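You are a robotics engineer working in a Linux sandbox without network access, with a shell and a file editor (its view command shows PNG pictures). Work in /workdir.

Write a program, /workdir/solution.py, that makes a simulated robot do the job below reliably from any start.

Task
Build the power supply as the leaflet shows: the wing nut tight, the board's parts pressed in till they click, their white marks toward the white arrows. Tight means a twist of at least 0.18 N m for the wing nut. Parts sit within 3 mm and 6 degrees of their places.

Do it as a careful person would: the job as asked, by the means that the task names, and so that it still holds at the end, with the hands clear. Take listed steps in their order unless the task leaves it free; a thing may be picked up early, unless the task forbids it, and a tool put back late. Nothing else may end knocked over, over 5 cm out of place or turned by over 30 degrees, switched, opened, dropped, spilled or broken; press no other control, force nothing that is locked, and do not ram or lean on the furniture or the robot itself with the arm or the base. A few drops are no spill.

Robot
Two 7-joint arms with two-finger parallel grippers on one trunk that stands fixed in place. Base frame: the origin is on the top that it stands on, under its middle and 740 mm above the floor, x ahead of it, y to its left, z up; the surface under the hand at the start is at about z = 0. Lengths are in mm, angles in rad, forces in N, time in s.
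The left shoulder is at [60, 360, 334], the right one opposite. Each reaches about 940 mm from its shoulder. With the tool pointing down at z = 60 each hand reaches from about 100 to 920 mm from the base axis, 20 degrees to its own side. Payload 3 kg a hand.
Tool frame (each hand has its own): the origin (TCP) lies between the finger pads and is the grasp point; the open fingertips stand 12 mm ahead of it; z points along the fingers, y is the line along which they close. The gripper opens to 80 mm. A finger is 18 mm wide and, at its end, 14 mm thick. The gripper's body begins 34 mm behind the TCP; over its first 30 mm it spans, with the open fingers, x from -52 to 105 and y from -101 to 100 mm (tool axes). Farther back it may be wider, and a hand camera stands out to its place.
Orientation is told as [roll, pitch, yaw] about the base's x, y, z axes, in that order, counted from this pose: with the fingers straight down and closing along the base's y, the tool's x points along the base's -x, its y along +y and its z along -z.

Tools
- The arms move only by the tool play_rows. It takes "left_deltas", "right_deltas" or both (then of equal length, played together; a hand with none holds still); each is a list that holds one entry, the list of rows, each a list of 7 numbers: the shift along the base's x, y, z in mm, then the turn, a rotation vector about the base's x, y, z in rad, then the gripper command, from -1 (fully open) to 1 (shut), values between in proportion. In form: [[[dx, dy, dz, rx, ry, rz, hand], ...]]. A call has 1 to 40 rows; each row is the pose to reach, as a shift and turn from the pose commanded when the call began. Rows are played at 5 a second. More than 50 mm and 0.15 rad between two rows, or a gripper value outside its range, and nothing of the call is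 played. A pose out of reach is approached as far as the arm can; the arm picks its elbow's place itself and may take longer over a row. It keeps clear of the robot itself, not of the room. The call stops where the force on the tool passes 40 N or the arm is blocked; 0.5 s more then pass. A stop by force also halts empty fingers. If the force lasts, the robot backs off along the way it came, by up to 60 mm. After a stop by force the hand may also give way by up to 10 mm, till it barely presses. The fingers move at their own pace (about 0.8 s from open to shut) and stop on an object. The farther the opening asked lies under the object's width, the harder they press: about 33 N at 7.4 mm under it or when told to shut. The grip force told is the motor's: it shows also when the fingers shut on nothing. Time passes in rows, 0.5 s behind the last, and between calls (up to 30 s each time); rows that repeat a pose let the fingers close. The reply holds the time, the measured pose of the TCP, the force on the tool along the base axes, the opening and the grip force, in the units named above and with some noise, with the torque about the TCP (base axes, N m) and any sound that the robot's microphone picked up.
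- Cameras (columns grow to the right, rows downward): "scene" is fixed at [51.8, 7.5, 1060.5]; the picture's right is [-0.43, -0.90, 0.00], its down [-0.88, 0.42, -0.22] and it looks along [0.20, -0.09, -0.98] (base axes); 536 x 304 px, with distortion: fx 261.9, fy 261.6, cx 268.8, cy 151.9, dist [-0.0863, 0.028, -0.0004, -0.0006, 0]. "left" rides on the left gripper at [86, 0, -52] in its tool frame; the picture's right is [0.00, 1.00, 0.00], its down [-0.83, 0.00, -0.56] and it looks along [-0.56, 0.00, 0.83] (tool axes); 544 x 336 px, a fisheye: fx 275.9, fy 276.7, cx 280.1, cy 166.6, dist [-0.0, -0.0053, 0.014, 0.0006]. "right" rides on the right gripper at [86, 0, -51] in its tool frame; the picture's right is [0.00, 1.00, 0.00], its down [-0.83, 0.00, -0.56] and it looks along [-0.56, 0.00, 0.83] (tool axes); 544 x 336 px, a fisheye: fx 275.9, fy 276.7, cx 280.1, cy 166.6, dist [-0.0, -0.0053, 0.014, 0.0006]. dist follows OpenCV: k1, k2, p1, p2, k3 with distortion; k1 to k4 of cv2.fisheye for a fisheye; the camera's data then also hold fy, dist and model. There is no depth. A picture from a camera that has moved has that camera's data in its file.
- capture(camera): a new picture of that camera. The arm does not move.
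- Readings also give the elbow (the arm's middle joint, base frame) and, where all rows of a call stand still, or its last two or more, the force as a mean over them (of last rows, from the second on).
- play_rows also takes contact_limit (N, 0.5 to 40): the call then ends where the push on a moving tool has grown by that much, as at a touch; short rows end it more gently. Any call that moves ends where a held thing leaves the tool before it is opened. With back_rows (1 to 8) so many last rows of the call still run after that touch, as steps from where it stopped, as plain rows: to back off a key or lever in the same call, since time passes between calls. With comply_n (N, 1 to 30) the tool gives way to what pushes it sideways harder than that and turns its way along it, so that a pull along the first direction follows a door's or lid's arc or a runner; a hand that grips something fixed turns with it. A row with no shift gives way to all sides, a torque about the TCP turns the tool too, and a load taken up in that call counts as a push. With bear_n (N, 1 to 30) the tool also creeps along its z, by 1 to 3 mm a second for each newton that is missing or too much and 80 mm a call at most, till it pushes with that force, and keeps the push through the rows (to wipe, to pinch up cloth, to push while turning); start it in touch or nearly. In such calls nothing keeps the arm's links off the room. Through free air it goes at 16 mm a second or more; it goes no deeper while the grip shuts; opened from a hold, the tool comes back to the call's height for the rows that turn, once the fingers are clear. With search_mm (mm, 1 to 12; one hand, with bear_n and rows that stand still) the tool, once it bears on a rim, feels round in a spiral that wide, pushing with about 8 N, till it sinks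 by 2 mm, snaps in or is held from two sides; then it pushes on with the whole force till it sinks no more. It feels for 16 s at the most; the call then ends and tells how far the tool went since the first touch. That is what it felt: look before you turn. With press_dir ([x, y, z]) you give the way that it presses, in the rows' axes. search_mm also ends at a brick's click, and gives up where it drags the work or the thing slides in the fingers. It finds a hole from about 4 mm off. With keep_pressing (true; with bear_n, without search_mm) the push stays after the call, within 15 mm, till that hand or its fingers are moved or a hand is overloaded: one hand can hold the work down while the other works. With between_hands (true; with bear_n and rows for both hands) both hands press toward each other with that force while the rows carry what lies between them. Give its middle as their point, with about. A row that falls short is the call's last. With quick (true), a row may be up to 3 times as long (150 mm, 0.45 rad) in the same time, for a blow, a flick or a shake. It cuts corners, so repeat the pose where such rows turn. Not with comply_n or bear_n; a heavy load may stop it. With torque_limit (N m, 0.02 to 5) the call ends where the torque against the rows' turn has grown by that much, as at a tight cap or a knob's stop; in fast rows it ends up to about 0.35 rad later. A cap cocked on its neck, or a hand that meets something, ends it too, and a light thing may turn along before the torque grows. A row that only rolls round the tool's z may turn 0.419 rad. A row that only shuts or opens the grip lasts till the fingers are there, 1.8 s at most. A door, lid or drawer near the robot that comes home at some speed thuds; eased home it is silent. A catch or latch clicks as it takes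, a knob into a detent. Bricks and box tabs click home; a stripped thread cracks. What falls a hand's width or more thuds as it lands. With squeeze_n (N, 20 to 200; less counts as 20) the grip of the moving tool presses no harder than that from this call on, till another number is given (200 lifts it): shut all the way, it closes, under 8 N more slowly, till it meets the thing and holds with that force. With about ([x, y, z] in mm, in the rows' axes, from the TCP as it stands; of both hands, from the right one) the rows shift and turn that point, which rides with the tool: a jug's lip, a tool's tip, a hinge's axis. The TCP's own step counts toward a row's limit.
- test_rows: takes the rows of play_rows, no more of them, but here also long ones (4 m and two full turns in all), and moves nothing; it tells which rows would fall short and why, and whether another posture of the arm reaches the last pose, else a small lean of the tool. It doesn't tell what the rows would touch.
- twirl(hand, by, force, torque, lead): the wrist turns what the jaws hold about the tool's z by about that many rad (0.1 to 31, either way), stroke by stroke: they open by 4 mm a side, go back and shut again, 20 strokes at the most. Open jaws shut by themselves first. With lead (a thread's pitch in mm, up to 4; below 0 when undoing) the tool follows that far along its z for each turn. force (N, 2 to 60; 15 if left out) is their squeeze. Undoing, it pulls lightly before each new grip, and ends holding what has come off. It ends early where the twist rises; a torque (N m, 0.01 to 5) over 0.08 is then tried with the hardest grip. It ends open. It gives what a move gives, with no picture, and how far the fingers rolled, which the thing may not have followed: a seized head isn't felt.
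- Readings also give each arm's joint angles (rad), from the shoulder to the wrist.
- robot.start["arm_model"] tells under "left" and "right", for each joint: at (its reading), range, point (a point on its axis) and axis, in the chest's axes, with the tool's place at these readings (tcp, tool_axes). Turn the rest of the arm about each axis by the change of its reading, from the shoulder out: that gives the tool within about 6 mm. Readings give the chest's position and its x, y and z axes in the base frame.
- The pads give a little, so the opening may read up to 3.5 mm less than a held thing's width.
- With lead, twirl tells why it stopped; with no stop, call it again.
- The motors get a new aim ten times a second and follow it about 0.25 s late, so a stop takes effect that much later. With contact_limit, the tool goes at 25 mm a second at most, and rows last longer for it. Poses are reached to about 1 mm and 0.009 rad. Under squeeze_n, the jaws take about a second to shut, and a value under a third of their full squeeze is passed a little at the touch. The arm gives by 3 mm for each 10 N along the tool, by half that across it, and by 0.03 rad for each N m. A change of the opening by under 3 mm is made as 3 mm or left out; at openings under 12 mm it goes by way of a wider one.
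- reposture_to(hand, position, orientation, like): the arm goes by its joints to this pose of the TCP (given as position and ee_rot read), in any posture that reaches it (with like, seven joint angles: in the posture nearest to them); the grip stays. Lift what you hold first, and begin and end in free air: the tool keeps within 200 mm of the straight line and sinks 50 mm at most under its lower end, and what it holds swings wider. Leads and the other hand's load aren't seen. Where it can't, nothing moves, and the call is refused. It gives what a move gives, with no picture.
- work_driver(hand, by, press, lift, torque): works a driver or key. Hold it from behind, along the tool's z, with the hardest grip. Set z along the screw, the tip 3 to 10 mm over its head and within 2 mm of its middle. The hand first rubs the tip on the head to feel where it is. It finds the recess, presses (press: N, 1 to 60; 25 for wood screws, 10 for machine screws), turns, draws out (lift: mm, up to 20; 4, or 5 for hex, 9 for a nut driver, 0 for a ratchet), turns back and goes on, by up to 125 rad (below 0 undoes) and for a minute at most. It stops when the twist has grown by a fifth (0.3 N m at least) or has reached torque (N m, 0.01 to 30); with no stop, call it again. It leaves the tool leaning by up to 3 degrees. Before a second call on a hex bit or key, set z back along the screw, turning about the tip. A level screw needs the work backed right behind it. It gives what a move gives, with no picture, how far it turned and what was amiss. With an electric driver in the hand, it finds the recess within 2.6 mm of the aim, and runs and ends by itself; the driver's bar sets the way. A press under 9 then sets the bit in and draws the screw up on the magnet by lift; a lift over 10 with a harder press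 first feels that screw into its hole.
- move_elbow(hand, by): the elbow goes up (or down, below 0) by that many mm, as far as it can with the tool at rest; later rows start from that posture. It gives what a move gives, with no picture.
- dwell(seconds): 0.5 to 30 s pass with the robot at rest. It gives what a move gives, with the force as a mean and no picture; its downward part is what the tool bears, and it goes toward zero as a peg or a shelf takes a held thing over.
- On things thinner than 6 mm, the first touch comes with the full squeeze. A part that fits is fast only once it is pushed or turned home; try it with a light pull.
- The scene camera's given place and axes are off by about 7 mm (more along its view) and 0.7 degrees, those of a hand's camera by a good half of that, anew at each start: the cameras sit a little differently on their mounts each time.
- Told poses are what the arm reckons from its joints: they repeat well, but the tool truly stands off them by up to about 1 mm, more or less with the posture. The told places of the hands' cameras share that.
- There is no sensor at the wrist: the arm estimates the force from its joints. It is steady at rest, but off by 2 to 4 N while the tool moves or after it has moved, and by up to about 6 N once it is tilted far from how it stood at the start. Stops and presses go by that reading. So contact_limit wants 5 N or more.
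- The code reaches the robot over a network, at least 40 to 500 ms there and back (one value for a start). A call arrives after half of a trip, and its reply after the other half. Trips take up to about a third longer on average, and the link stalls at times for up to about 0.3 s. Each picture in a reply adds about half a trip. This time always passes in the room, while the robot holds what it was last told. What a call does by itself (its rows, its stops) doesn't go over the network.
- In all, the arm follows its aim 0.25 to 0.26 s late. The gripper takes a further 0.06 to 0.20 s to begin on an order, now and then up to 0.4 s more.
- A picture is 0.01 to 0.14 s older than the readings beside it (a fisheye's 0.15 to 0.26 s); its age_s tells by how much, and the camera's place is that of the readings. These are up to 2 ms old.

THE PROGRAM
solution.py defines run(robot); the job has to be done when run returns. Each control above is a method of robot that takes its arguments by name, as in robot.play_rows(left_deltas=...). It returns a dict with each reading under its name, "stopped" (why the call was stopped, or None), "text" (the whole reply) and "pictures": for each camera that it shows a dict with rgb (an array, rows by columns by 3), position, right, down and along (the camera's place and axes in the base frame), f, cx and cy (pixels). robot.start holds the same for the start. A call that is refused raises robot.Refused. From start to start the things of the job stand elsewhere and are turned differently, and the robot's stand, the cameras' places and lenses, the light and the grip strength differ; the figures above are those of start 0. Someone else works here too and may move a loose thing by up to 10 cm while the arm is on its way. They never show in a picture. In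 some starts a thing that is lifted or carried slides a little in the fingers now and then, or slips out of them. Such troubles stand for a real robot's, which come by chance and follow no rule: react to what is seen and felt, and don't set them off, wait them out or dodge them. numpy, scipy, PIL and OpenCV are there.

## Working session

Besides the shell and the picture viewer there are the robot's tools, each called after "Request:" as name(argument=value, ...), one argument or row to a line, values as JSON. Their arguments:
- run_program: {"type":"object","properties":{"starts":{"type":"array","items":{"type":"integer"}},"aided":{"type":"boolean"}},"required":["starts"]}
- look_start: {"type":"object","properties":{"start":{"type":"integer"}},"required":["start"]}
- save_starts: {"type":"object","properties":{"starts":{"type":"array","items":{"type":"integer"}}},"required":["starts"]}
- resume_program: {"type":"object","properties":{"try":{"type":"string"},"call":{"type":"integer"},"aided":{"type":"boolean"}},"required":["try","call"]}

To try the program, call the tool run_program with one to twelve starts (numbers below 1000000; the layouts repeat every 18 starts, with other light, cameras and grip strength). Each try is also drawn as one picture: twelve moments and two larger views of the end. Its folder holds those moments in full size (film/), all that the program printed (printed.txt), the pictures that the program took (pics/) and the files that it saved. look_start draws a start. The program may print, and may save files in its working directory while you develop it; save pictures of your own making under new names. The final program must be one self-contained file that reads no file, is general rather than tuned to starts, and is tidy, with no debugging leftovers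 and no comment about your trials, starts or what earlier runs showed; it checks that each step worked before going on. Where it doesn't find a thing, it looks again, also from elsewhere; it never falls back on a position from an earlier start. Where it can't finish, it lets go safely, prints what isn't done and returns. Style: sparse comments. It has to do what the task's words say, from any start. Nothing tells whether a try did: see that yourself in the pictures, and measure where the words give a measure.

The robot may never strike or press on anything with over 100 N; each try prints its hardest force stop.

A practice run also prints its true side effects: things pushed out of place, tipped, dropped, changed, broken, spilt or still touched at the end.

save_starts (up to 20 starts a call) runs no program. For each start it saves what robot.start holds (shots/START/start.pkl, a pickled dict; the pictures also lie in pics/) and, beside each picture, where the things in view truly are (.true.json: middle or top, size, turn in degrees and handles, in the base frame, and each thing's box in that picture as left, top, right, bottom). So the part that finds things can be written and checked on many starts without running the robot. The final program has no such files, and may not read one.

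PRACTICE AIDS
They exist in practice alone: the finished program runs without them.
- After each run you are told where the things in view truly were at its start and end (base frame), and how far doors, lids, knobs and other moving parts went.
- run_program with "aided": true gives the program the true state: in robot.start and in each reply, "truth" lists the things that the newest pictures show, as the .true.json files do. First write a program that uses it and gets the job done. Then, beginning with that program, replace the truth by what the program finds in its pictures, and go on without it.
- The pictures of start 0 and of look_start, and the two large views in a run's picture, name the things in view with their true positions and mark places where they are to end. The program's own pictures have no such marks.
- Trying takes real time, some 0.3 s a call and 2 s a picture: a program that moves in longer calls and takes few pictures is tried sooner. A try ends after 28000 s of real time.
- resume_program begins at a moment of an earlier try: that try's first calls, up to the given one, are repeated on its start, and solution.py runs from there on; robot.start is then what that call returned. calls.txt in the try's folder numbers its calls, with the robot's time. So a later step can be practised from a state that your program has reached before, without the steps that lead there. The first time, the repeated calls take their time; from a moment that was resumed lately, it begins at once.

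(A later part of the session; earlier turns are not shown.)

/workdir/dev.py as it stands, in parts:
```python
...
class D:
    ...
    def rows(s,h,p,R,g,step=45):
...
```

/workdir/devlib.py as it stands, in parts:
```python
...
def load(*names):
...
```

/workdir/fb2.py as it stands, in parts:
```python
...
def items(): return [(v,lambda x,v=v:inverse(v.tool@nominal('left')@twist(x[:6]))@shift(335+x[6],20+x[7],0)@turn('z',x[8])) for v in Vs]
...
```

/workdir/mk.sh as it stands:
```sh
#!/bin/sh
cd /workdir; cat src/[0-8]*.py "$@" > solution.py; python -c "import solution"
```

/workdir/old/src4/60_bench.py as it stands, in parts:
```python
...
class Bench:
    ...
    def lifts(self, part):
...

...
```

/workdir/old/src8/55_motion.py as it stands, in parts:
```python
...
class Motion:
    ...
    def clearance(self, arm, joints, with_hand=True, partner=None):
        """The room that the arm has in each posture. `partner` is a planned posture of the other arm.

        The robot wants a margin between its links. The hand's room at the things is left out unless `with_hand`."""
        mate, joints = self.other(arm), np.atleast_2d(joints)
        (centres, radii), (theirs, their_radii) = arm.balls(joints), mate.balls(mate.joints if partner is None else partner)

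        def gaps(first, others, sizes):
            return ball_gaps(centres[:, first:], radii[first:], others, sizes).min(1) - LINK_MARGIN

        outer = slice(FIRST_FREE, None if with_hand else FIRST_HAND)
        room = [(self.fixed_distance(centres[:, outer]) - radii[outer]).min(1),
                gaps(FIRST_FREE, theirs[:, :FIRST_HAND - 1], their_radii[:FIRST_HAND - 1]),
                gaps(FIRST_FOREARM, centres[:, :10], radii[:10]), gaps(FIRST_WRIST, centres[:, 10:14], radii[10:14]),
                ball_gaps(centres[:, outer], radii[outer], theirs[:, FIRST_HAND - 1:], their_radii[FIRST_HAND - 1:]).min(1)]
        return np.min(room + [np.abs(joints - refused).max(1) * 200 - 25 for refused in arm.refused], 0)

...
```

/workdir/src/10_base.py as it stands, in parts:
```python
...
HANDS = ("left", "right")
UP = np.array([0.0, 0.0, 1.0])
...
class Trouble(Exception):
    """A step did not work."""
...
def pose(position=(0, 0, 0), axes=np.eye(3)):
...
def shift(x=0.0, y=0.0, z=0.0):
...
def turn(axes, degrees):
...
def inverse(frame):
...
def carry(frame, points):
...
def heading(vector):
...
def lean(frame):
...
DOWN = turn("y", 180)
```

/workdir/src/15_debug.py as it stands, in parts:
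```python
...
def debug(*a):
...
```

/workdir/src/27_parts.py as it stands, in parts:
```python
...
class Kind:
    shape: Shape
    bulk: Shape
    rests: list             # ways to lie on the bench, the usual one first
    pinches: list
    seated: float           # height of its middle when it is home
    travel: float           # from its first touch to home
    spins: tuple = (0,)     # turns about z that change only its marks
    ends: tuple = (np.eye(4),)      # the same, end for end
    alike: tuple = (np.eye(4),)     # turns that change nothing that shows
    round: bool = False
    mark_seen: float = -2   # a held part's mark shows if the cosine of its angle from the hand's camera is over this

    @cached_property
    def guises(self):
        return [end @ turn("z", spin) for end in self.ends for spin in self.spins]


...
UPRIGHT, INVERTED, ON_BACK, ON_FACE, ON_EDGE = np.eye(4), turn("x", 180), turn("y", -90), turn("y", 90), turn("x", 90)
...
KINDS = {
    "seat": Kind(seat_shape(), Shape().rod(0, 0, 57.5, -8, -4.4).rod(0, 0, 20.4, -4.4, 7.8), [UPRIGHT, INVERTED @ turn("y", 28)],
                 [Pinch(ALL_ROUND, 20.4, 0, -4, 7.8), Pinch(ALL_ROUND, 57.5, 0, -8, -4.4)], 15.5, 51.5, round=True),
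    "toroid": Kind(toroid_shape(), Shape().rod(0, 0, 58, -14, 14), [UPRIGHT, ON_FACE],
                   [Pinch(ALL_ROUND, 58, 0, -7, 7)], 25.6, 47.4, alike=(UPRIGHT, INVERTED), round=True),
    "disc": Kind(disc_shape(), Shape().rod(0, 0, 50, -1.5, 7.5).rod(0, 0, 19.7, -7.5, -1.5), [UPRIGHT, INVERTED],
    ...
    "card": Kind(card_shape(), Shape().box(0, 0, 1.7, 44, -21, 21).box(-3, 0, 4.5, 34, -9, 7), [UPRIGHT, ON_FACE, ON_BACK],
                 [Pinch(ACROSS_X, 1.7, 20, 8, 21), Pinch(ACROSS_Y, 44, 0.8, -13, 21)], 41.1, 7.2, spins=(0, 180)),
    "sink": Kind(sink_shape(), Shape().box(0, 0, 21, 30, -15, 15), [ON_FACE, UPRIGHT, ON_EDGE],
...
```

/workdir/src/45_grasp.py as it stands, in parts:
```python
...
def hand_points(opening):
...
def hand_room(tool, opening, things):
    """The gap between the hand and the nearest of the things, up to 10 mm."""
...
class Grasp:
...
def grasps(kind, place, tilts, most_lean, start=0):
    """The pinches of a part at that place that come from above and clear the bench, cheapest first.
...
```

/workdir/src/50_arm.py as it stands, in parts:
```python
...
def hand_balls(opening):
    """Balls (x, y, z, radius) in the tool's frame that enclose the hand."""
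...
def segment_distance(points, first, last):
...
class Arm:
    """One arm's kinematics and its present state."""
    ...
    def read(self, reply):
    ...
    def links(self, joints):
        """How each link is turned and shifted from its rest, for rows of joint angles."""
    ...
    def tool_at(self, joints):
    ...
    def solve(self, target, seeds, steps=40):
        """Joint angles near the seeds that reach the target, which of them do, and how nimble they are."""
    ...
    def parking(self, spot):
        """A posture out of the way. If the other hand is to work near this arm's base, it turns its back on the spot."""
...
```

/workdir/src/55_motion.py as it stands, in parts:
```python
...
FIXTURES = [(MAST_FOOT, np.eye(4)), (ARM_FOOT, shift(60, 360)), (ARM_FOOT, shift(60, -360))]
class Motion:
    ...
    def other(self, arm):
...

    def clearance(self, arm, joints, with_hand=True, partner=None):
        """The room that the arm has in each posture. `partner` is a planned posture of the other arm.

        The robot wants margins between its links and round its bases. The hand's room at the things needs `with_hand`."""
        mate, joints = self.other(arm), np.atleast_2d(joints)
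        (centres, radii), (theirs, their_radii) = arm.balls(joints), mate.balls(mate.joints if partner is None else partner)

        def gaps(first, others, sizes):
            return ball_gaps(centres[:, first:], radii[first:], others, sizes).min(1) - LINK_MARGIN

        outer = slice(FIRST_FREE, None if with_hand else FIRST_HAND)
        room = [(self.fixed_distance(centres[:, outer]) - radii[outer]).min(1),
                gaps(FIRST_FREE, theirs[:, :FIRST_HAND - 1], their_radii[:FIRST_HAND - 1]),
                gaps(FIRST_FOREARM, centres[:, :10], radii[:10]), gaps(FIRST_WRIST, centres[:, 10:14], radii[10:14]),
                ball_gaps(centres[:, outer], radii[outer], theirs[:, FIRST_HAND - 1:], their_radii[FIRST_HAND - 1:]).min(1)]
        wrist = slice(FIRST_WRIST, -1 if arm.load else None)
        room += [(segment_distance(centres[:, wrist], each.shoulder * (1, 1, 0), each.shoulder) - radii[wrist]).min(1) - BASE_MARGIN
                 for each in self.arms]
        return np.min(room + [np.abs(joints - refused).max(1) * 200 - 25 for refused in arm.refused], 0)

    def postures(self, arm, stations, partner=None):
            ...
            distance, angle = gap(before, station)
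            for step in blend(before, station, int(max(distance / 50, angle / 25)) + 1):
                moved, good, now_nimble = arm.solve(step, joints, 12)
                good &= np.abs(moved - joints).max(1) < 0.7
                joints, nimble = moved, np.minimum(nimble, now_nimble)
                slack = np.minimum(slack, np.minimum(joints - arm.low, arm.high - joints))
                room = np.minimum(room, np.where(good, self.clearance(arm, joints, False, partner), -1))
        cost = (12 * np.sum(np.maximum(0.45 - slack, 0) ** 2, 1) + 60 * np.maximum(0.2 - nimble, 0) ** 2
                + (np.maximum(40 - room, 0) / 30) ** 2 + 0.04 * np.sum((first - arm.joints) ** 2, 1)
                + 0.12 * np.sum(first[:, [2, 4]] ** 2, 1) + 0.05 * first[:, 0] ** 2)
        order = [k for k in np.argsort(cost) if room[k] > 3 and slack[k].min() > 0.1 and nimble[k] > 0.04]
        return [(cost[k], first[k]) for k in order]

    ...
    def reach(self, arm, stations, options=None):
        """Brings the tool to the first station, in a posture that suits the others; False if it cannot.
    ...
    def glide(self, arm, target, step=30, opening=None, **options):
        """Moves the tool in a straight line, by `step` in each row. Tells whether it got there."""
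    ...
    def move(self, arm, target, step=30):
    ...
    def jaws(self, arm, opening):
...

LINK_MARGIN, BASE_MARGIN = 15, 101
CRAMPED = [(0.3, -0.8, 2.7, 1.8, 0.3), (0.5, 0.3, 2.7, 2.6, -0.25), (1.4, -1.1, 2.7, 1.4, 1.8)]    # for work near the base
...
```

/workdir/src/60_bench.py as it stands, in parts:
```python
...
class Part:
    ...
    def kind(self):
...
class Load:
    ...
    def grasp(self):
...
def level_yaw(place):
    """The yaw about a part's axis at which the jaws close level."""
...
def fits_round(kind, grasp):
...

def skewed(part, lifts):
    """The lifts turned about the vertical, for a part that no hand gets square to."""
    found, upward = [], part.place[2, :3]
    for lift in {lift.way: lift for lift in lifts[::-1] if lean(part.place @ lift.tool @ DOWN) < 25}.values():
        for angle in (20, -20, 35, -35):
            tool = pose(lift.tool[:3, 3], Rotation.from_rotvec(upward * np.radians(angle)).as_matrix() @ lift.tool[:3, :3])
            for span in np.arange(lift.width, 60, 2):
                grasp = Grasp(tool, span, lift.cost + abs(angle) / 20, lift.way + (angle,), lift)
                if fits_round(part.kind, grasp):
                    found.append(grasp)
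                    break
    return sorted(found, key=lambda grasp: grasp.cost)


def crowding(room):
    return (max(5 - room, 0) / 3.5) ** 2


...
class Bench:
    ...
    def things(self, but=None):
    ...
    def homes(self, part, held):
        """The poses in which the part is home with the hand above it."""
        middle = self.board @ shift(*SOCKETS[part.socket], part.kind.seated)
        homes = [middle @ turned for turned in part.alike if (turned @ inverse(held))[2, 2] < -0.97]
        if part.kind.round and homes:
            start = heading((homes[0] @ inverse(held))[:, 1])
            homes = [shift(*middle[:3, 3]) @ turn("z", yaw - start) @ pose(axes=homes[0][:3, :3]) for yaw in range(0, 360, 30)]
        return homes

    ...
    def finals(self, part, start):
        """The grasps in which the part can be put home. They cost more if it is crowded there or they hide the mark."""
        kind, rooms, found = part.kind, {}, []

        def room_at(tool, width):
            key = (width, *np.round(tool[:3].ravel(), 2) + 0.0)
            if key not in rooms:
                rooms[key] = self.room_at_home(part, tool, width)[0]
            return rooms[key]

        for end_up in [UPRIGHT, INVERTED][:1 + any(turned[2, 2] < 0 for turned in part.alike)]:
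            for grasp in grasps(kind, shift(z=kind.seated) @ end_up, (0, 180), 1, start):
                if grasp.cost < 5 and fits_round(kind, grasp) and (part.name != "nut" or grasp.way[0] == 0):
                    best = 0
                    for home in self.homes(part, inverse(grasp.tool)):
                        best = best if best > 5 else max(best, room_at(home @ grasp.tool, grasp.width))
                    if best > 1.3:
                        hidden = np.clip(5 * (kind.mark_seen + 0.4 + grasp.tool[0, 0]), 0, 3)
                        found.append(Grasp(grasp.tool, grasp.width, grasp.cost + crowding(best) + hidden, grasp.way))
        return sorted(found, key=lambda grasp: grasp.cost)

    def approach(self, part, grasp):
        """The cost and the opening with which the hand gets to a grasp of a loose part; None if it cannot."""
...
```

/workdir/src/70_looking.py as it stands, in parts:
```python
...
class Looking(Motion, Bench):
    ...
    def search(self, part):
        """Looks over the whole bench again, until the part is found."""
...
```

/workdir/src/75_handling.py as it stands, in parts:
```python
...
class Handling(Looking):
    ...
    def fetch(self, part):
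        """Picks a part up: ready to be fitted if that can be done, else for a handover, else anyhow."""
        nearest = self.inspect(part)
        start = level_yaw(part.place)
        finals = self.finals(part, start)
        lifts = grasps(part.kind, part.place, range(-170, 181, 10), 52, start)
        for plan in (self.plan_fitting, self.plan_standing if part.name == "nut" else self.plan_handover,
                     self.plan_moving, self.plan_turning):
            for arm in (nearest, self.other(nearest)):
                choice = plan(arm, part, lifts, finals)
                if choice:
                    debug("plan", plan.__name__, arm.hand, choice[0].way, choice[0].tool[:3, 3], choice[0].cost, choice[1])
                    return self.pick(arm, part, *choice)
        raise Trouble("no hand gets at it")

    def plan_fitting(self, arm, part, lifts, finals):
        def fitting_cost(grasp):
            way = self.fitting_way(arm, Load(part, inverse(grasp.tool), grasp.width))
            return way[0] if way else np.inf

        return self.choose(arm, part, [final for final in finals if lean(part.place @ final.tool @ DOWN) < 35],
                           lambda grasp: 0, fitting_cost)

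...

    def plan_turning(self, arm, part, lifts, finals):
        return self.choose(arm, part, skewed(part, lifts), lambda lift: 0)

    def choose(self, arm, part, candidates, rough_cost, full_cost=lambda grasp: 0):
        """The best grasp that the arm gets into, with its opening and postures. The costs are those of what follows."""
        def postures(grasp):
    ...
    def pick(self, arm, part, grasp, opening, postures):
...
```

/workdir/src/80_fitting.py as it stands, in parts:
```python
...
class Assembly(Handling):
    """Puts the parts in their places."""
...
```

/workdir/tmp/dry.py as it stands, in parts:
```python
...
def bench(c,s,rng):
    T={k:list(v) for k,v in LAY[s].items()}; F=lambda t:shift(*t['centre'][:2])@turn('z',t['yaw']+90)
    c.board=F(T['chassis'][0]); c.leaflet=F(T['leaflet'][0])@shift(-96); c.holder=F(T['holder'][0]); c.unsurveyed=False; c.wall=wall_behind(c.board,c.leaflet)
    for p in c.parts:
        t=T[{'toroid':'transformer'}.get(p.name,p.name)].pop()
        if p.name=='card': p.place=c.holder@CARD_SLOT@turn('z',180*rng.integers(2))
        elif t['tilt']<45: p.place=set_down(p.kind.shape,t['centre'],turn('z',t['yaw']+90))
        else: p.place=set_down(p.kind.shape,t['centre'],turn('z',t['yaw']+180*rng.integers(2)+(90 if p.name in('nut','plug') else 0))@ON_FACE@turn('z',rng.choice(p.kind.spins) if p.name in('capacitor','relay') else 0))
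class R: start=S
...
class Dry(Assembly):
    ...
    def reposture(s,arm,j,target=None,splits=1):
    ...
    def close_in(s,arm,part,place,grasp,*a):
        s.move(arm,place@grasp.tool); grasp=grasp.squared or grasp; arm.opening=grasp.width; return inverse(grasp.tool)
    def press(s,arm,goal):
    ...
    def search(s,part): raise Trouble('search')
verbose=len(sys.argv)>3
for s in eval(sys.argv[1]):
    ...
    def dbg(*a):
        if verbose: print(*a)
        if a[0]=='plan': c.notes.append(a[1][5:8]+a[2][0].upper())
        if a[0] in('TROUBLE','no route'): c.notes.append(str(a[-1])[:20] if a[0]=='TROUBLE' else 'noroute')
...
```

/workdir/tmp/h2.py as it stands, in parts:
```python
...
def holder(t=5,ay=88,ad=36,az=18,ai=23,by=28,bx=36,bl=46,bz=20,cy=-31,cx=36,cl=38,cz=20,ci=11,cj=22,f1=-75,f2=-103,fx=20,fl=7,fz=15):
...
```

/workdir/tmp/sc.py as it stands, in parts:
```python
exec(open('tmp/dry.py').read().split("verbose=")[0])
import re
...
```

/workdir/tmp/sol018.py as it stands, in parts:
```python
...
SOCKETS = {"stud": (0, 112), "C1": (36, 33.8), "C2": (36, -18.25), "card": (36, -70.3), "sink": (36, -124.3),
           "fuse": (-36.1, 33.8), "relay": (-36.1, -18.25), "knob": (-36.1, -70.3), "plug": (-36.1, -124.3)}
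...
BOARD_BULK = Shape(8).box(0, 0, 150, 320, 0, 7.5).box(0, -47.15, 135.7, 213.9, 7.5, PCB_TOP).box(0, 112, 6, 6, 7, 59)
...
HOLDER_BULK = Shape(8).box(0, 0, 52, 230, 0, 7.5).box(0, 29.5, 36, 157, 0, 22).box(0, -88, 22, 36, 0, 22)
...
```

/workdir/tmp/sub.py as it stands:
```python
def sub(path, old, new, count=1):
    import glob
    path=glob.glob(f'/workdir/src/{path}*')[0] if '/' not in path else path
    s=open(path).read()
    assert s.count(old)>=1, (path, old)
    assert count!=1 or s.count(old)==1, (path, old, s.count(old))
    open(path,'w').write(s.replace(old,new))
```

```bash
cd /workdir && cat > tmp/ko.py <<'EOF'
exec(open('tmp/bench.py').read())
import re
S=pickle.load(open('shots/0/start.pkl','rb')); A={h:Arm(h,S) for h in HANDS}
HB=hand_balls(40)
def ko(arm,T):
    c,r=carry(T,HB[:,:3]),HB[:,3]
    D=np.array([(segment_distance(c,a.shoulder*(1,1,0),a.shoulder)-r) for a in A.values()]); b,k=np.unravel_index(D.argmin(),D.shape)
    sh=list(A.values())[b].shoulder
    return round(D.min()),'own' if HANDS[b]==arm.hand else 'oth',k,round(c[k,2]),round(heading((c[k]-sh)*(1,np.sign(sh[1]),1)))
R=[];DATA=[]
for d in sorted(glob.glob('runs/027*')+glob.glob('runs/018*')):
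    for l in open(d+'/dbg.txt'):
        if ' refused ' in l and '027' in d:
            v=[np.array(x.split(),float) for x in re.findall(r'\[([^\]]*)\]',l)]; a=A[l.split()[2]]; a.opening=40
            R.append((*ko(a,a.tool_at(v[1])),'REF')); DATA.append((a.hand,a.tool_at(v[1]),'REF',R[-1][0]))
    L=pickle.load(open(d+'/log.pkl','rb'))
    for i,e in enumerate(L):
        a=A[e['hand']]; R.append((*ko(a,e['tool']),'row' if e['tag'][:4]=='pick' and L[i-1]['tag']==e['tag'] else 'ok')); DATA.append((a.hand,e['tool'],R[-1][-1],R[-1][0]))
pickle.dump([x for x in DATA if x[3]<125],open('tmp/ko.pkl','wb'))
R=sorted(set(r for r in R if r[0]<(106 if r[-1]!='REF' else 115)),key=lambda r:(r[2],r[0]))
import itertools
for k,g in itertools.groupby(R,lambda r:r[2]): print(k,HB[k],' '.join(f'{r[5]}{r[0]}({r[1]},z{r[3]},a{r[4]})' for r in g))
EOF
OMP_NUM_THREADS=1 python tmp/ko.py; grep -i -h -E "too near|itself|refus" runs/0*/printed.txt | cut -c1-220 | sort | uniq -c | sort -rn | head -5
```

```text
0 [  0. -84. -51.  27.] REF84(own,z102,a-82) REF91(own,z109,a-77) row96(oth,z65,a-36) REF96(own,z134,a-83) ok97(own,z145,a-17) row97(oth,z148,a-36) ok103(own,z146,a-48)
1 [  0. -84. -82.  27.] REF94(oth,z169,a-37) ok95(oth,z171,a-36) ok95(oth,z210,a-11) row97(oth,z123,a-36)
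12 [  0.  84. -51.  27.] REF80(oth,z142,a-76) REF81(oth,z140,a-74) REF82(oth,z139,a-75) REF83(oth,z137,a-75) REF83(own,z104,a-81) REF84(oth,z137,a-73) REF84(oth,z159,a-70) REF85(own,z100,a-75) REF88(own,z102,a-81) REF91(own,z106,a-72) REF93(oth,z138,a-77) REF94(own,z114,a-87) REF95(oth,z134,a-77) REF96(oth,z133,a-77) REF97(oth,z144,a-63) row99(own,z70,a-35) row100(oth,z76,a-84) REF101(oth,z124,a-71) row104(own,z90,a-34)
13 [  0.  84. -82.  27.] REF103(oth,z130,a-71)
14 [-36.   0. -60.  29.] REF72(oth,z124,a-43) REF72(oth,z125,a-43) REF84(oth,z132,a-43) REF92(oth,z152,a-26) REF94(oth,z152,a-26) row95(own,z114,a-33) ok97(own,z121,a-33) ok103(oth,z151,a-29) row105(oth,z77,a-29) row105(oth,z104,a-29) row105(oth,z161,a-29)
16 [ 88.   0. -51.  21.] REF78(own,z129,a-57) REF84(oth,z109,a-27) REF85(own,z141,a-45) REF86(own,z137,a-50) row88(own,z120,a-71) REF89(own,z135,a-48) ok94(oth,z167,a-39) REF95(own,z141,a-66) ok96(oth,z167,a-39) REF98(oth,z159,a14) ok99(own,z120,a10) row99(own,z120,a11) row99(own,z119,a11) row100(oth,z120,a10) row100(own,z119,a11) ok100(oth,z169,a-39) row101(oth,z119,a11) row101(oth,z120,a11) ok102(own,z131,a9) ok102(own,z130,a9) ok103(oth,z171,a-37) ok103(own,z131,a10) REF103(oth,z54,a-37) ok104(oth,z173,a-37)
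      4   . refused it found no way there; nothing moved [-0.81  0.32  1.51  2.81 -1.43  0.46  0.21] [-1.09  0.86  1.54  2.92 -1.41  0.95  0.01]
      4   . refused it found no way there; nothing moved [-0.81  0.32  1.51  2.81 -1.43  0.46  0.21] [-0.95  0.59  1.53  2.86 -1.42  0.71  0.11]
      4   . refused it found no way there; nothing moved [-0.81  0.32  1.51  2.81 -1.43  0.46  0.21] [-0.88  0.45  1.52  2.83 -1.42  0.58  0.16]
      4   . refused it found no way there; nothing moved [ 1.83 -0.4  -1.31  2.85 -1.6   0.45 -0.34] [ 2.05 -0.72 -1.57  2.92 -1.33  0.82 -0.02]
      4   . refused it found no way there; nothing moved [ 1.83 -0.4  -1.31  2.85 -1.6   0.45 -0.34] [ 1.94 -0.56 -1.44  2.88 -1.46  0.63 -0.18]
```

```bash
cd /workdir && python - <<'EOF'
exec(open('tmp/sub.py').read())
sub('55','LINK_MARGIN, BASE_MARGIN = 15, 101','LINK_MARGIN, BASE_MARGIN = 15, 91')
sub('55','''                + (np.maximum(40 - room, 0) / 30) ** 2 + 0.04 * np.sum((first - arm.joints) ** 2, 1)
                + 0.12 * np.sum(first[:, [2, 4]] ** 2, 1) + 0.05 * first[:, 0] ** 2)''','''                + (np.maximum(40 - room, 0) / 30) ** 2 + (np.maximum(14 - room, 0) / 5) ** 2
                + 0.04 * np.sum((first - arm.joints) ** 2, 1) + 0.12 * np.sum(first[:, [2, 4]] ** 2, 1) + 0.05 * first[:, 0] ** 2)''')
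sub('tmp/dry.py',"        s.move(arm,place@grasp.tool); grasp","""        HB=hand_balls(40); k=min((segment_distance(carry(place@grasp.tool,HB[:,:3]),a.shoulder*(1,1,0),a.shoulder)-HB[:,3]).min() for a in s.arms)
        if k<106: s.notes.append(f'K{k:.0f}')
        s.move(arm,place@grasp.tool); grasp""")
EOF
export OMP_NUM_THREADS=1; (timeout 570 python tmp/dry.py "[8,2,3,5]" > tmp/dry_a.txt 2>&1 &  timeout 570 python tmp/dry.py "[14,9,15,17,12]" > tmp/dry_b.txt 2>&1; wait); cat tmp/dry_a.txt tmp/dry_b.txt
```

```text
8 seat vl1 movR K99 lay0 vr2 fitR 16s | nut vl2 staL lay15 vl2 fitR 7s | capa vr1 no hand gets at it vr1 no hand gets at it vr1 no hand gets at it vr1 no hand gets at it vr1 no hand gets at it vr1 no hand gets at it FAILED 100s | fuse vr2 movR lay12 vr2 hanR 8s | rela vr2 hanR short:pick174 8s
2 nut vr2 staR lay18 vl2 fitL 5s | capa vr1 hanR K97 short:pick174 6s | fuse vr1 movR K104 short:pick174 lay0 vl2 fitL 7s | knob vr2 fitR lay0 vr2 fitR 6s
3 seat vl1 fitR K104 5s | nut vl2 staL lay18 vl2 fitL 4s | capa vr1 movR lay0 vr2 fitR 12s | card vr2 fitR short:pick174 1s | sink vr2 movR lay0 vr2 hanR 14s
5 nut vl2 staL lay15 vl2 fitL 4s | card vr2 fitR short:pick174 2s
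14 nut vl2 staL lay27 vl2 fitR 7s | card vr1 movR lay18 vr2 no hand gets at it vr2 no hand gets at it vr2 no hand gets at it vr2 no hand gets at it FAILED 11s
9 nut vl2 staL lay18 vl2 fitL 5s | capa vr2 movR lay0 vl2 hanL 14s | capa vr1 movR lay0 vl2 fitL 12s | card vr2 fitR short:pick174 2s | sink vr2 hanR short:pick174 9s | knob vr1 fitL K99 5s | plug vr2 movR lay0 vl2 hanR 12s
15 nut vl2 staL lay15 vl2 fitL 4s | card vr2 fitR short:pick174 1s
17 nut vl2 movL lay0 vl2 staL lay15 vl2 fitL 6s | capa vr2 movR lay0 vl2 hanL 13s | card vr2 fitR short:pick174 1s | knob vr1 movR lay12 vr2 hanR 18s
12 nut vl2 staR lay15 vr2 fitR 7s | card vr2 fitR short:pick174 1s | fuse vr1 movR lay0 vr2 fitR 8s | rela vl2 movL lay0 vl2 hanL 12s | plug vr2 movR lay0 vr2 hanR 13s
```

```bash
cd /workdir && cat > tmp/d8.py <<'EOF'
src=open('tmp/dry.py').read().split("verbose=len")[0]; exec(src)
s=int(sys.argv[1]); name=sys.argv[2]
c=Dry(R); bench(c,s,np.random.default_rng(s)); prod.debug=lambda *a:None
for a in c.arms: c.reposture(a,a.parking(np.zeros(3)))
for part in c.parts:
    if part.name==name and (name!='capacitor' or np.hypot(part.place[0,3]-60,abs(part.place[1,3])-360)<150): break
    part.place=None; part.fitted=shift(*SOCKETS[part.socket],part.kind.seated)
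print(part.place[:3,3],heading(part.place[:3,2]),heading(part.place[:3,0]),[(p.name,p.place[:2,3].round()) for p in c.parts if p.place is not None and np.linalg.norm(p.place[:3,3]-part.place[:3,3])<140], c.holder[:2,3],heading(c.holder[:,0]))
start=level_yaw(part.place); lifts=grasps(part.kind,part.place,range(-170,181,10),float(sys.argv[3]),start)
HB=hand_balls(40); rows={}
for g in lifts+skewed(part,lifts):
    T=part.place@g.tool
    k=min((segment_distance(carry(T,HB[:,:3]),a.shoulder*(1,1,0),a.shoulder)-HB[:,3]).min() for a in c.arms)
    if k>88 and g.way not in rows:
        ap=c.approach(part,g)
        if ap: rows[g.way]=(round(k),round(g.cost,1),round(ap[0],1),round(lean(T@DOWN)),[round(min([x for x,_ in c.postures(a,[T@shift(z=-40),T])],default=99),1) for a in c.arms])
for w,r in sorted(rows.items(),key=lambda x:-x[1][0])[:14]: print(w,r)
EOF
export OMP_NUM_THREADS=1; python tmp/d8.py 8 capacitor 65 & python tmp/d8.py 14 card 65 > tmp/b.txt; wait; cat tmp/b.txt
```

```text
[ 173.   -281.     12.26] 105.00000000000001 -165.00000000000003 [('capacitor', array([ 173., -281.])), ('capacitor', array([  73., -196.])), ('card', array([ 258., -267.])), ('fuse', array([ 306., -314.])), ('plug', array([ 174., -142.]))] [ 260. -295.] 0.0
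(0, 280, -40) (90, 2.4, 0.7, 50, [99, 99])
(0, 280, -50) (88, 3.9, 0.0, 40, [99, 99])
[ 199.42 -307.99   35.3 ] 0.0 -168.0 [('card', array([ 199., -308.]))] [ 207. -335.] 12.0
(1, 0, -60) (134, 5.8, 0.0, 60, [1.3, 2.1])
(1, 0, -40) (133, 0.4, 0.7, 40, [2.0, 99])
(1, 0, -50) (133, 0.6, 0.0, 50, [1.1, 2.6])
(1, 180, 60) (129, 0.9, 0.2, 60, [1.1, 1.7])
(1, 0, -30) (120, 0.2, 0.5, 30, [2.1, 99])
(1, 180, 50) (112, 0.6, 0.4, 50, [1.2, 2.5])
(1, 0, -20) (108, 0.1, 0.3, 20, [2.1, 99])
(0, 90, -20, -35) (98, 1.8, 0.0, 20, [3.5, 99])
(1, 0, -10) (96, 0.0, 0.2, 10, [5.4, 99])
(1, 180, 40) (95, 0.4, 0.5, 40, [6.1, 99])
(0, 270, 20, -35) (92, 1.8, 0.0, 20, [99, 99])
(0, 270, 10, -35) (88, 1.8, 0.0, 10, [99, 99])
(0, 90, -10, -35) (88, 1.8, 0.0, 10, [99, 99])
```

```bash
cd /workdir && python - <<'EOF'
exec(open('tmp/sub.py').read())
sub('60','for lift in {lift.way: lift for lift in lifts[::-1] if lean(part.place @ lift.tool @ DOWN) < 25}.values():','for lift in {lift.way: lift for lift in lifts[::-1]}.values():')
sub('60','''if (turned @ inverse(held))[2, 2] < -0.97]''','''if lean(turned @ inverse(held) @ DOWN) < part.kind.most_lean + 14]''')
sub('60','''            for grasp in grasps(kind, shift(z=kind.seated) @ end_up, (0, 180), 1, start):''','''            for grasp in grasps(kind, shift(z=kind.seated) @ end_up, (0, 180, 20, -20), kind.most_lean + 1, start):''')
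sub('60','''                        found.append(Grasp(grasp.tool, grasp.width, grasp.cost + crowding(best) + hidden, grasp.way))''',
'''                        cost = grasp.cost + crowding(best) + hidden + 2 * (grasp.way[2] % 180 > 0)
                        found.append(Grasp(grasp.tool, grasp.width, cost, grasp.way))''')
sub('27','''    round: bool = False
''','''    round: bool = False
    most_lean: float = 0    # of the hand that fits it
''')
sub('27','41.1, 7.2, spins=(0, 180)),','41.1, 7.2, spins=(0, 180), most_lean=20),')
EOF
export OMP_NUM_THREADS=1; python tmp/d8.py 8 capacitor 52 & python tmp/dry.py "[14,32,3,5]" card > tmp/b.txt; wait; cat tmp/b.txt
```

```text
[ 173.   -281.     12.26] 105.00000000000001 -165.00000000000003 [('capacitor', array([ 173., -281.])), ('capacitor', array([  73., -196.])), ('card', array([ 258., -267.])), ('fuse', array([ 306., -314.])), ('plug', array([ 174., -142.]))] [ 260. -295.] 0.0
(0, 280, -40) (90, 2.4, 0.7, 50, [99, 99])
(0, 280, -50) (88, 3.9, 0.0, 40, [99, 99])
14 card vr1 fitL 6s
32 card vr1 fitL 5s
3 card vr2 fitR 3s
5 card vr2 fitR 3s
```

```bash
cd /workdir && cat > tmp/d9.py <<'EOF'
exec(open('tmp/d8.py').read().split("start=level")[0])
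HB=hand_balls(40); rng=np.random.default_rng(0); out=[]; things=c.things(part)+FIXTURES; ly=level_yaw(part.place)
for i in range(60000):
    level,roll,tilt,depth,sk=rng.uniform(-26,21),rng.choice([0,180])+rng.choice([0,10,-10,20,-20]),rng.uniform(-180,180),rng.uniform(1,9),rng.choice([0,0,20,-20,35,-35])
    ends=rng.random()<.3
    T=part.place@shift(z=level)@turn('z',ly+roll)@turn('y',tilt)@DOWN@shift(z=-depth); w=24/np.cos(np.radians(sk))+18*abs(np.tan(np.radians(sk)))
    if ends: T=part.place@ON_EDGE@turn('z',rng.choice([0,180]))@turn('y',tilt)@DOWN@shift(z=-depth); w=47; level=99
    T=pose(T[:3,3],turn('z',sk)[:3,:3]@T[:3,:3])
    if lean(T@DOWN)>75: continue
    k=min((segment_distance(carry(T,HB[:,:3]),a.shoulder*(1,1,0),a.shoulder)-HB[:,3]).min() for a in c.arms)
    if k>94 and carry(T,hand_points(round(w+7)))[:,2].min()>.5 and hand_room(T,w+7,things)>1.5: out.append((round(k),round(level),roll,round(lean(T@DOWN)),round(heading(-T[:,2])),round(T[2,0],1),round(depth),sk,T))
out.sort(key=lambda o:-o[0]); print(len(out))
for o in out[:200:10]: print(o[:-1],[round(min([x for x,_ in c.postures(a,[o[-1]@shift(z=-40),o[-1]])],default=99),1) for a in c.arms])
EOF
OMP_NUM_THREADS=1 python tmp/d9.py 8 capacitor
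```

```text
[ 173.   -281.     12.26] 105.00000000000001 -165.00000000000003 [('capacitor', array([ 173., -281.])), ('capacitor', array([  73., -196.])), ('card', array([ 258., -267.])), ('fuse', array([ 306., -314.])), ('plug', array([ 174., -142.]))] [ 260. -295.] 0.0
4
(96, 99, 200, 18, 35, -0.3, 8, 20) [5.3, 9.1]
```

```bash
cd /workdir && python - <<'EOF'
exec(open('tmp/sub.py').read())
s=open('src/60_bench.py').read(); a=s.index('def skewed('); b=s.index('def crowding(')
s=s[:a]+'''def makeshifts(part, lifts):
    """The lifts set off to one side or turned about the vertical, for a part that no hand gets square to."""
    found = [Grasp(lift.tool @ shift(y=aside), lift.width + 2 * abs(aside), lift.cost + abs(aside) / 8, lift.way + (aside,), lift)
             for lift in lifts if lift.cost < 4 for aside in (7, -7, 14, -14) if lift.width + 2 * abs(aside) < 68]
    for lift in {lift.way: lift for lift in lifts[::-1] if lean(part.place @ lift.tool @ DOWN) < 25}.values():
        for angle in (20, -20, 35, -35):
            tool = pose(lift.tool[:3, 3], Rotation.from_rotvec(part.place[2, :3] * np.radians(angle)).as_matrix() @ lift.tool[:3, :3])
            for span in np.arange(lift.width, 60, 2):
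                grasp = Grasp(tool, span, lift.cost + abs(angle) / 20, lift.way + (angle,), lift)
                if fits_round(part.kind, grasp):
                    found.append(grasp)
                    break
    return sorted(found, key=lambda grasp: grasp.cost)


'''+s[b:]
open('src/60_bench.py','w').write(s)
sub('55','''        room += [(segment_distance(centres[:, wrist], each.shoulder * (1, 1, 0), each.shoulder) - radii[wrist]).min(1) - BASE_MARGIN
                 for each in self.arms]
''','''        room.append(self.base_room(centres[:, wrist], radii[wrist]))
''')
sub('55','''    def clearance(self, arm''','''    def base_room(self, centres, radii):
        """How far balls keep beyond the margin that the robot wants round the arms' bases."""
        return np.min([segment_distance(centres, arm.shoulder * (1, 1, 0), arm.shoulder) - radii
                       for arm in self.arms], (0, -1)) - BASE_MARGIN

    def clearance(self, arm''')
sub('55','''        The robot wants margins between its links and round its bases. The hand's room at the things needs `with_hand`."""''','''        The robot wants a margin between its links. The hand's room at the things is left out unless `with_hand`."""''')
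s=open('src/75_handling.py').read(); a=s.index('        for plan in (self.plan_fitting'); b=s.index('    def plan_fitting(')
s=s[:a]+'''        plans = [(self.plan_fitting, finals), (self.plan_standing if part.name == "nut" else self.plan_handover, lifts),
                 (self.plan_moving, lifts), (self.plan_moving, makeshifts(part, lifts) if part.place[2, 3] < 30 else [])]
        for least, most in ((12, np.inf), (3, 12)):
            for plan, candidates in plans:
                candidates = [grasp for grasp in candidates if least < self.grasp_base_room(part, grasp) <= most]
                for arm in (nearest, self.other(nearest)):
                    choice = plan(arm, part, candidates, finals)
                    if choice:
                        debug("plan", plan.__name__, arm.hand, choice[0].way, choice[0].tool[:3, 3], choice[0].cost, choice[1], least)
                        return self.pick(arm, part, *choice)
        raise Trouble("no hand gets at it")

    def grasp_base_room(self, part, grasp):
        balls = hand_balls(grasp.width)
        return self.base_room(carry(part.place @ grasp.tool, balls[:, :3]), balls[:, 3])

'''+s[b:]
open('src/75_handling.py','w').write(s)
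sub('75','''        return self.choose(arm, part, [final for final in finals if lean(part.place @ final.tool @ DOWN) < 35],''','''        return self.choose(arm, part, [lift for lift in lifts if lean(part.place @ lift.tool @ DOWN) < 35],''')
sub('75','''    def plan_turning(self, arm, part, lifts, finals):
        return self.choose(arm, part, skewed(part, lifts), lambda lift: 0)

''','')
sub('tmp/dry.py',"c.notes.append(a[1][5:8]+a[2][0].upper())","c.notes.append(a[1][5:8]+a[2][0].upper()+(str(a[3][3]) if len(a[3])>3 else ''))")
EOF
export OMP_NUM_THREADS=1; (timeout 570 python tmp/dry.py "[8,2,3,5,26,20]" > tmp/dry_a.txt 2>&1 &  timeout 570 python tmp/dry.py "[14,9,15,17,12,11,27]" > tmp/dry_b.txt 2>&1; wait); cat tmp/dry_a.txt tmp/dry_b.txt
```

```text
8 seat vl1 movR14 K104 lay0 vr2 fitR 10s | nut vl2 staL lay15 vl2 staL lay0 vl2 fitR 14s | capa vr1 movL-14 K94 lay0 vl2 hanL 12s | fuse vr2 movR lay12 vr2 hanR 11s
2 nut vr2 staR lay18 vl2 fitL 6s | capa vr1 hanR short:pick178 7s | fuse vr1 movR K104 short:pick178 lay0 vl2 fitL 6s
3 seat vl1 fitR K104 6s | nut vl2 staL lay18 vl2 fitL 5s | capa vr1 movR lay0 vr2 fitR 8s | sink vr2 movR lay0 vr2 hanR 15s
5 nut vl2 staL lay15 vl2 fitL 4s
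26 seat vl1 movR14 K104 lay0 vr2 fitR 11s | nut vl2 staL lay15 vl2 staL lay0 vl2 fitR 14s | capa vr1 movL-14 K94 lay0 vl2 hanL 12s | capa vr1 movR lay0 vr2 hanR 13s | fuse vr2 movR lay12 vr2 hanR 11s | rela vr2 hanR short:pick178 9s
20 nut vr2 staR lay18 vl2 fitL 7s | capa vr1 hanR short:pick178 8s | fuse vr1 movR K104 short:pick178 lay0 vl2 fitL short:pick178 6s
14 nut vl2 staL lay27 vl2 fitR 8s
9 nut vl2 staL lay18 vl2 fitL 6s | capa vr2 movR lay0 vl2 hanL 15s | capa vr1 movR K105 lay0 vl2 hanL 9s | sink vr2 hanR short:pick178 9s | knob vr1 movR lay12 vr2 hanR 10s | plug vr2 movR lay0 vr2 hanR 10s
15 nut vl2 staL lay15 vl2 fitL 5s
17 nut vl2 movL lay0 vl2 staL lay15 vl2 fitL 8s | capa vr2 movR lay0 vl2 hanL 15s | knob vr1 movR lay12 vl2 hanL 14s
12 nut vl2 staR lay15 vr2 fitR 8s | fuse vr1 movR lay0 vr2 fitR 7s | rela vl2 movL lay0 vl2 hanL 14s | plug vr2 movR lay0 vr2 hanR 13s
11 nut vl2 staL lay15 vl2 fitR 8s | capa vr2 hanR short:pick178 5s | plug vr2 movR lay0 vr2 hanR 12s
27 nut vl2 staL lay18 vl2 fitL 6s | capa vr2 movR lay0 vl2 hanL 17s | capa vr1 movR K105 lay0 vl2 hanL 12s | knob vr1 movR lay12 vr2 hanR 14s | plug vr2 movR lay0 vl2 hanR 19s
```

```bash
cd /workdir && cat > exp3.py <<'EOF'


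def run(robot):
    c=Assembly(robot); rng=np.random.default_rng(1); out=[]
    c.leaflet=shift(900); c.board=shift(385,-80); c.wall=shift(790); c.unsurveyed=True
    for arm in c.arms: c.glide(arm, shift(z=max(0, 350 - arm.tool[2, 3])) @ arm.aim)
    base=np.array([60,-360,0.]); HB=hand_balls(40)
    for arm in c.arms:
        c.jaws(arm,40); n=0
        for trial in range(200):
            a=rng.uniform(-10,90); radial=turn('z',a)[:3,0]; z=rng.uniform(70,110)
            T=pose(base+radial*260+UP*z)@turn('z',a+rng.uniform(-70,70))@turn('y',rng.uniform(0,50))@turn('z',rng.uniform(0,360))@DOWN
            k=lambda T:c.base_room(carry(T,HB[:,:3]),HB[:,3])+BASE_MARGIN
            while k(T)>118: T=shift(*-radial*2)@T
            E=shift(*-radial*18)@T
            P=c.postures(arm,[T,shift(*-radial*10)@T])
            if not P or P[0][0]>6 or not arm.solve(shift(*-radial*40)@T,P[0][1])[1][0]: continue
            try:
                if not c.reach(arm,[T],P): continue
            except Trouble: continue
            rows=[[*(-radial*1.5*i).tolist(),0,0,0,0] for i in range(1,31)]
            r=robot.test_rows(**{arm.hand+'_deltas':[rows]})
            out.append((arm.hand,arm.tool,arm.joints,radial,r['text']))
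            if n<2: print(r['text'][:700])
            n+=1
            if n==22: break
    pickle.dump(out,open('probe.pkl','wb'))
EOF
./mk.sh exp3.py
```

```text
(no output)
```

Request:
run_program(
  starts=[0],
  aided=true,
)

```text
start 0: the program ran to its end; ended at 256 s after 141 calls; force stops 0; side effects: none; picture: runs/028_start0/film.png
truly, at the start (base frame, mm): transformer seat middle [231.0, 24.0, 8.0], turned 139.0 degrees; toroid transformer middle [536.0, 197.0, 14.0], turned 49.0 degrees; clamp disc middle [346.0, 183.0, 8.0], turned -91.0 degrees; wing nut middle [184.0, 117.0, 7.0], turned -140.0 degrees; can capacitor middle [512.0, -295.0, 13.0], turned -115.0 degrees; can capacitor middle [538.0, -52.0, 13.0], turned 71.0 degrees; regulator card middle [417.0, -403.0, 35.0], turned -90.0 degrees; heat sink middle [320.0, -553.0, 11.0], turned -148.0 degrees; cartridge fuse middle [486.0, -549.0, 5.0], turned -155.0 degrees; plug-in relay middle [264.0, -340.0, 14.0], turned 25.0 degrees; pointer knob middle [462.0, -286.0, 10.0], turned -93.0 degrees; terminal plug middle [552.0, -516.0, 8.0], turned -17.0 degrees; power supply leaflet middle [671.0, -143.0, 133.0], turned -88.0 degrees; parts holder middle [420.0, -431.0, 11.0], turned -90.0 degrees; power supply chassis middle [385.0, -80.0, 30.0], turned -90.0 degrees
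truly, at the end (base frame, mm): transformer seat middle [231.0, 24.0, 8.0], turned 139.0 degrees; toroid transformer middle [536.0, 197.0, 14.0], turned 49.0 degrees; clamp disc middle [346.0, 183.0, 8.0], turned -91.0 degrees; wing nut middle [184.0, 117.0, 7.0], turned -140.0 degrees; can capacitor middle [512.0, -295.0, 13.0], turned -115.0 degrees; can capacitor middle [538.0, -52.0, 13.0], turned 71.0 degrees; regulator card middle [417.0, -403.0, 35.0], turned -90.0 degrees; plug-in relay middle [264.0, -340.0, 14.0], turned 25.0 degrees; pointer knob middle [462.0, -286.0, 10.0], turned -93.0 degrees; terminal plug middle [552.0, -516.0, 8.0], turned -17.0 degrees; power supply chassis middle [385.0, -80.0, 30.0], turned -90.0 degrees; parts holder middle [420.0, -431.0, 11.0], turned -90.0 degrees
every row is in reach
left hand would fall short: row 23, 24, 25, 26, 27, 28, 29, 30 (row 23: the arm would meet the robot's body; short by 3.0 mm and 0.0 rad; no clear posture reaches the last pose from here; it does with the tool turned by [-0.244, 0.105, 0.017] rad about the base axes)
right hand would fall short: row 18, 19, 20, 21, 22, 23, 24, 25, 26, 27, 28, 29, 30 (row 18: the arm would meet the robot's body; short by 3.0 mm and 0.0 rad; no clear posture reaches the last pose from here; it does with the tool turned by [-0.017, 0.524, -0.017] rad about the base axes)
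every row is in reach
```

```bash
cd /workdir && cat > tmp/ko2.py <<'EOF'
exec(open('tmp/bench.py').read())
import re
P=pickle.load(open('runs/028_start0/probe.pkl','rb')); HB=hand_balls(40); B=np.array([[60,-360,0.],[60,-360,333]]); R=[]; D=[]
for h,T,J,rad,t in P:
    m=re.search(r'row (\d+): ([^;]*); short by ([\d.]+)',t)
    d=1.5*int(m[1])-float(m[3]) if m else 45
    E=shift(*-rad*d)@T; k=segment_distance(carry(E,HB[:,:3]),*B)-HB[:,3]; pts=carry(E,hand_points(40.0)); q=segment_distance(pts,*B)
    R.append((k.argmin(),round(k.min()),round(q.min()),hand_points(40.0)[q.argmin()].round(),round(pts[q.argmin(),2]),round(heading(pts[q.argmin()]-B[0])),h[0],m[2][-12:] if m else 'free')); D.append((E,bool(m),h))
for r in sorted(R,key=lambda r:r[:2]): print(*r)
pickle.dump(D,open('tmp/ko2.pkl','wb'))
EOF
python tmp/ko2.py
```

```text
0 72 71 [  17. -102.  -34.] 179 55 l free
0 87 91 [ 20. -94. -48.] 171 21 l robot's body
0 92 99 [  -8. -102.  -34.] 137 1 r robot's body
0 94 102 [  10. -103.  -48.] 156 40 l robot's body
0 95 98 [ -17. -102.  -34.] 146 6 l robot's body
0 97 95 [ -17. -102.  -34.] 131 103 l robot's body
12 94 101 [-19. 103. -48.] 137 91 l robot's body
12 95 100 [-24.  76. -48.] 140 -32 l robot's body
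12 98 101 [ 17. 102. -34.] 130 38 l robot's body
12 101 102 [ 19. 103. -48.] 135 48 l robot's body
14 73 79 [-52. -16. -42.] 157 57 l free
14 91 93 [-52.  16. -42.] 153 22 l robot's body
14 96 100 [-52. -16. -42.] 175 14 l robot's body
16 71 76 [105.  12. -54.] 184 12 l free
16 72 79 [105.  -4. -54.] 199 28 l free
16 72 79 [ 91. -12. -34.] 176 64 l free
16 73 75 [105. -12. -54.] 165 53 r free
16 74 76 [ 91.  12. -34.] 194 36 l free
16 88 93 [105. -12. -54.] 159 100 l robot's body
16 89 91 [ 91. -12. -34.] 175 70 l robot's body
16 89 90 [ 91. -12. -34.] 182 21 l robot's body
16 99 100 [105. -12. -54.] 152 68 l robot's body
18 101 103 [ -9. -29.  12.] 108 11 l robot's body
18 105 106 [ -9. -34.  12.] 107 43 l robot's body
```

```bash
cd /workdir && cat > tmp/d9.py <<'EOF'
exec(open('tmp/d8.py').read().split("start=level")[0])
start=level_yaw(part.place); lifts=grasps(part.kind,part.place,range(-170,181,10),52,start); out=[]
B=np.array([[60,-360,0.],[60,-360,333]])
for l in lifts:
    for aside in (0,7,-7,14,-14,20,-20):
        g=Grasp(l.tool@shift(y=aside),l.width+2*abs(aside),l.cost,l.way+(aside,),l); T=part.place@g.tool
        if g.width>70 or l.cost>8: continue
        q=segment_distance(carry(T,hand_points(g.width+7)),*B).min()
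        if q>97:
            ap=c.approach(part,g)
            if ap: out.append((round(q),round(c.grasp_base_room(part,g)+91),g.way,round(l.cost,1),np.round(ap,1),g.tool[:3,3].round(),T))
out.sort(key=lambda o:-o[0]); print(len(out))
for o in out[:14]: print(*o[:-1],[round(min([x for x,_ in c.postures(a,[o[-1]@shift(z=-40),o[-1]])],default=99),1) for a in c.arms])
EOF
OMP_NUM_THREADS=1 python tmp/d9.py 8 capacitor
```

```text
[ 173.   -281.     12.26] 105.00000000000001 -165.00000000000003 [('capacitor', array([ 173., -281.])), ('capacitor', array([  73., -196.])), ('card', array([ 258., -267.])), ('fuse', array([ 306., -314.])), ('plug', array([ 174., -142.]))] [ 260. -295.] 0.0
0
```

```bash
cd /workdir && cat > tmp/d9.py <<'EOF'
exec(open('tmp/d8.py').read().split("start=level")[0])
start=level_yaw(part.place); lifts=grasps(part.kind,part.place,range(-170,181,10),52,start); out=[]
B=np.array([[60,-360,0.],[60,-360,333]]); th=c.things(part); nm={id(BOARD_BULK):'board',id(HOLDER_BULK):'holder',**{id(k.bulk):n for n,k in KINDS.items()}}
for l in lifts:
    for aside in (0,7,-7,14,-14,20,-20):
        g=Grasp(l.tool@shift(y=aside),l.width+2*abs(aside),l.cost,l.way+(aside,),l); T=part.place@g.tool
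        if g.width>70 or l.cost>8: continue
        hp=hand_points(g.width+7); q=segment_distance(carry(T,hp),*B)
        if q.min()>92:
            rooms=[hand_room(T,g.width+7,[t]) for t in th]; k=np.argmin(rooms)
            out.append((round(q.min()),hp[q.argmin()].round(),round(c.grasp_base_room(part,g)+91),g.way,round(l.cost,1),round(rooms[k],1),nm.get(id(th[k][0])),fits_round(part.kind,g),c.approach(part,g),g.tool[:3,3].round(),T))
out.sort(key=lambda o:-o[0]); print(len(out))
for o in [o for o in out if o[5]>-3][:14]: print(*o[:-1])
EOF
OMP_NUM_THREADS=1 python tmp/d9.py 8 capacitor
```

```text
[ 173.   -281.     12.26] 105.00000000000001 -165.00000000000003 [('capacitor', array([ 173., -281.])), ('capacitor', array([  73., -196.])), ('card', array([ 258., -267.])), ('fuse', array([ 306., -314.])), ('plug', array([ 174., -142.]))] [ 260. -295.] 0.0
122
101 [ 17. 102. -34.] 104 (0, 280, -40, -20) 6.0 -1.0 holder True None [-20.   0.  27.]
100 [ 17. 102. -34.] 102 (0, 280, -40, -20) 4.6 -1.2 holder True None [-20.   0.  25.]
99 [ 17. 102. -34.] 101 (0, 280, -40, -14) 6.0 0.0 holder True None [-14.   1.  27.]
98 [ 17. 102. -34.] 101 (0, 280, -40, -20) 3.3 -1.8 holder True None [-20.   0.  23.]
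97 [ 17. 102. -34.] 99 (0, 280, -40, -14) 4.6 0.7 holder True None [-14.   1.  25.]
96 [ 17. 102. -34.] 99 (0, 280, -40, -20) 2.4 -2.3 holder True None [-20.   0.  21.]
96 [ 17. 102. -34.] 98 (0, 280, -40, -7) 6.0 0.0 holder True None [-8.  2. 27.]
95 [ 17. 102. -34.] 98 (0, 280, -40, -14) 3.3 0.7 holder True None [-14.   1.  23.]
95 [ 17. 102. -34.] 98 (0, 280, -50, -20) 3.9 -1.0 holder True None [-20.  -0.  26.]
94 [-52.  16. -42.] 88 (1, 180, 160, 0) 0.3 -2.4 card True None [-3.  2. -0.]
94 [-52.  16. -42.] 89 (1, 180, 160, 0) 0.4 -2.4 card True None [-4.  2.  0.]
94 [ 17. 102. -34.] 97 (0, 280, -40, -20) 1.6 -2.8 holder True None [-20.   0.  19.]
94 [ 17. 102. -34.] 96 (0, 280, -40, -7) 4.6 1.3 holder True None [-8.  2. 25.]
94 [ 17. 102. -34.] 95 (0, 280, -40, 0) 6.0 0.6 holder True None [-1.  3. 27.]
```

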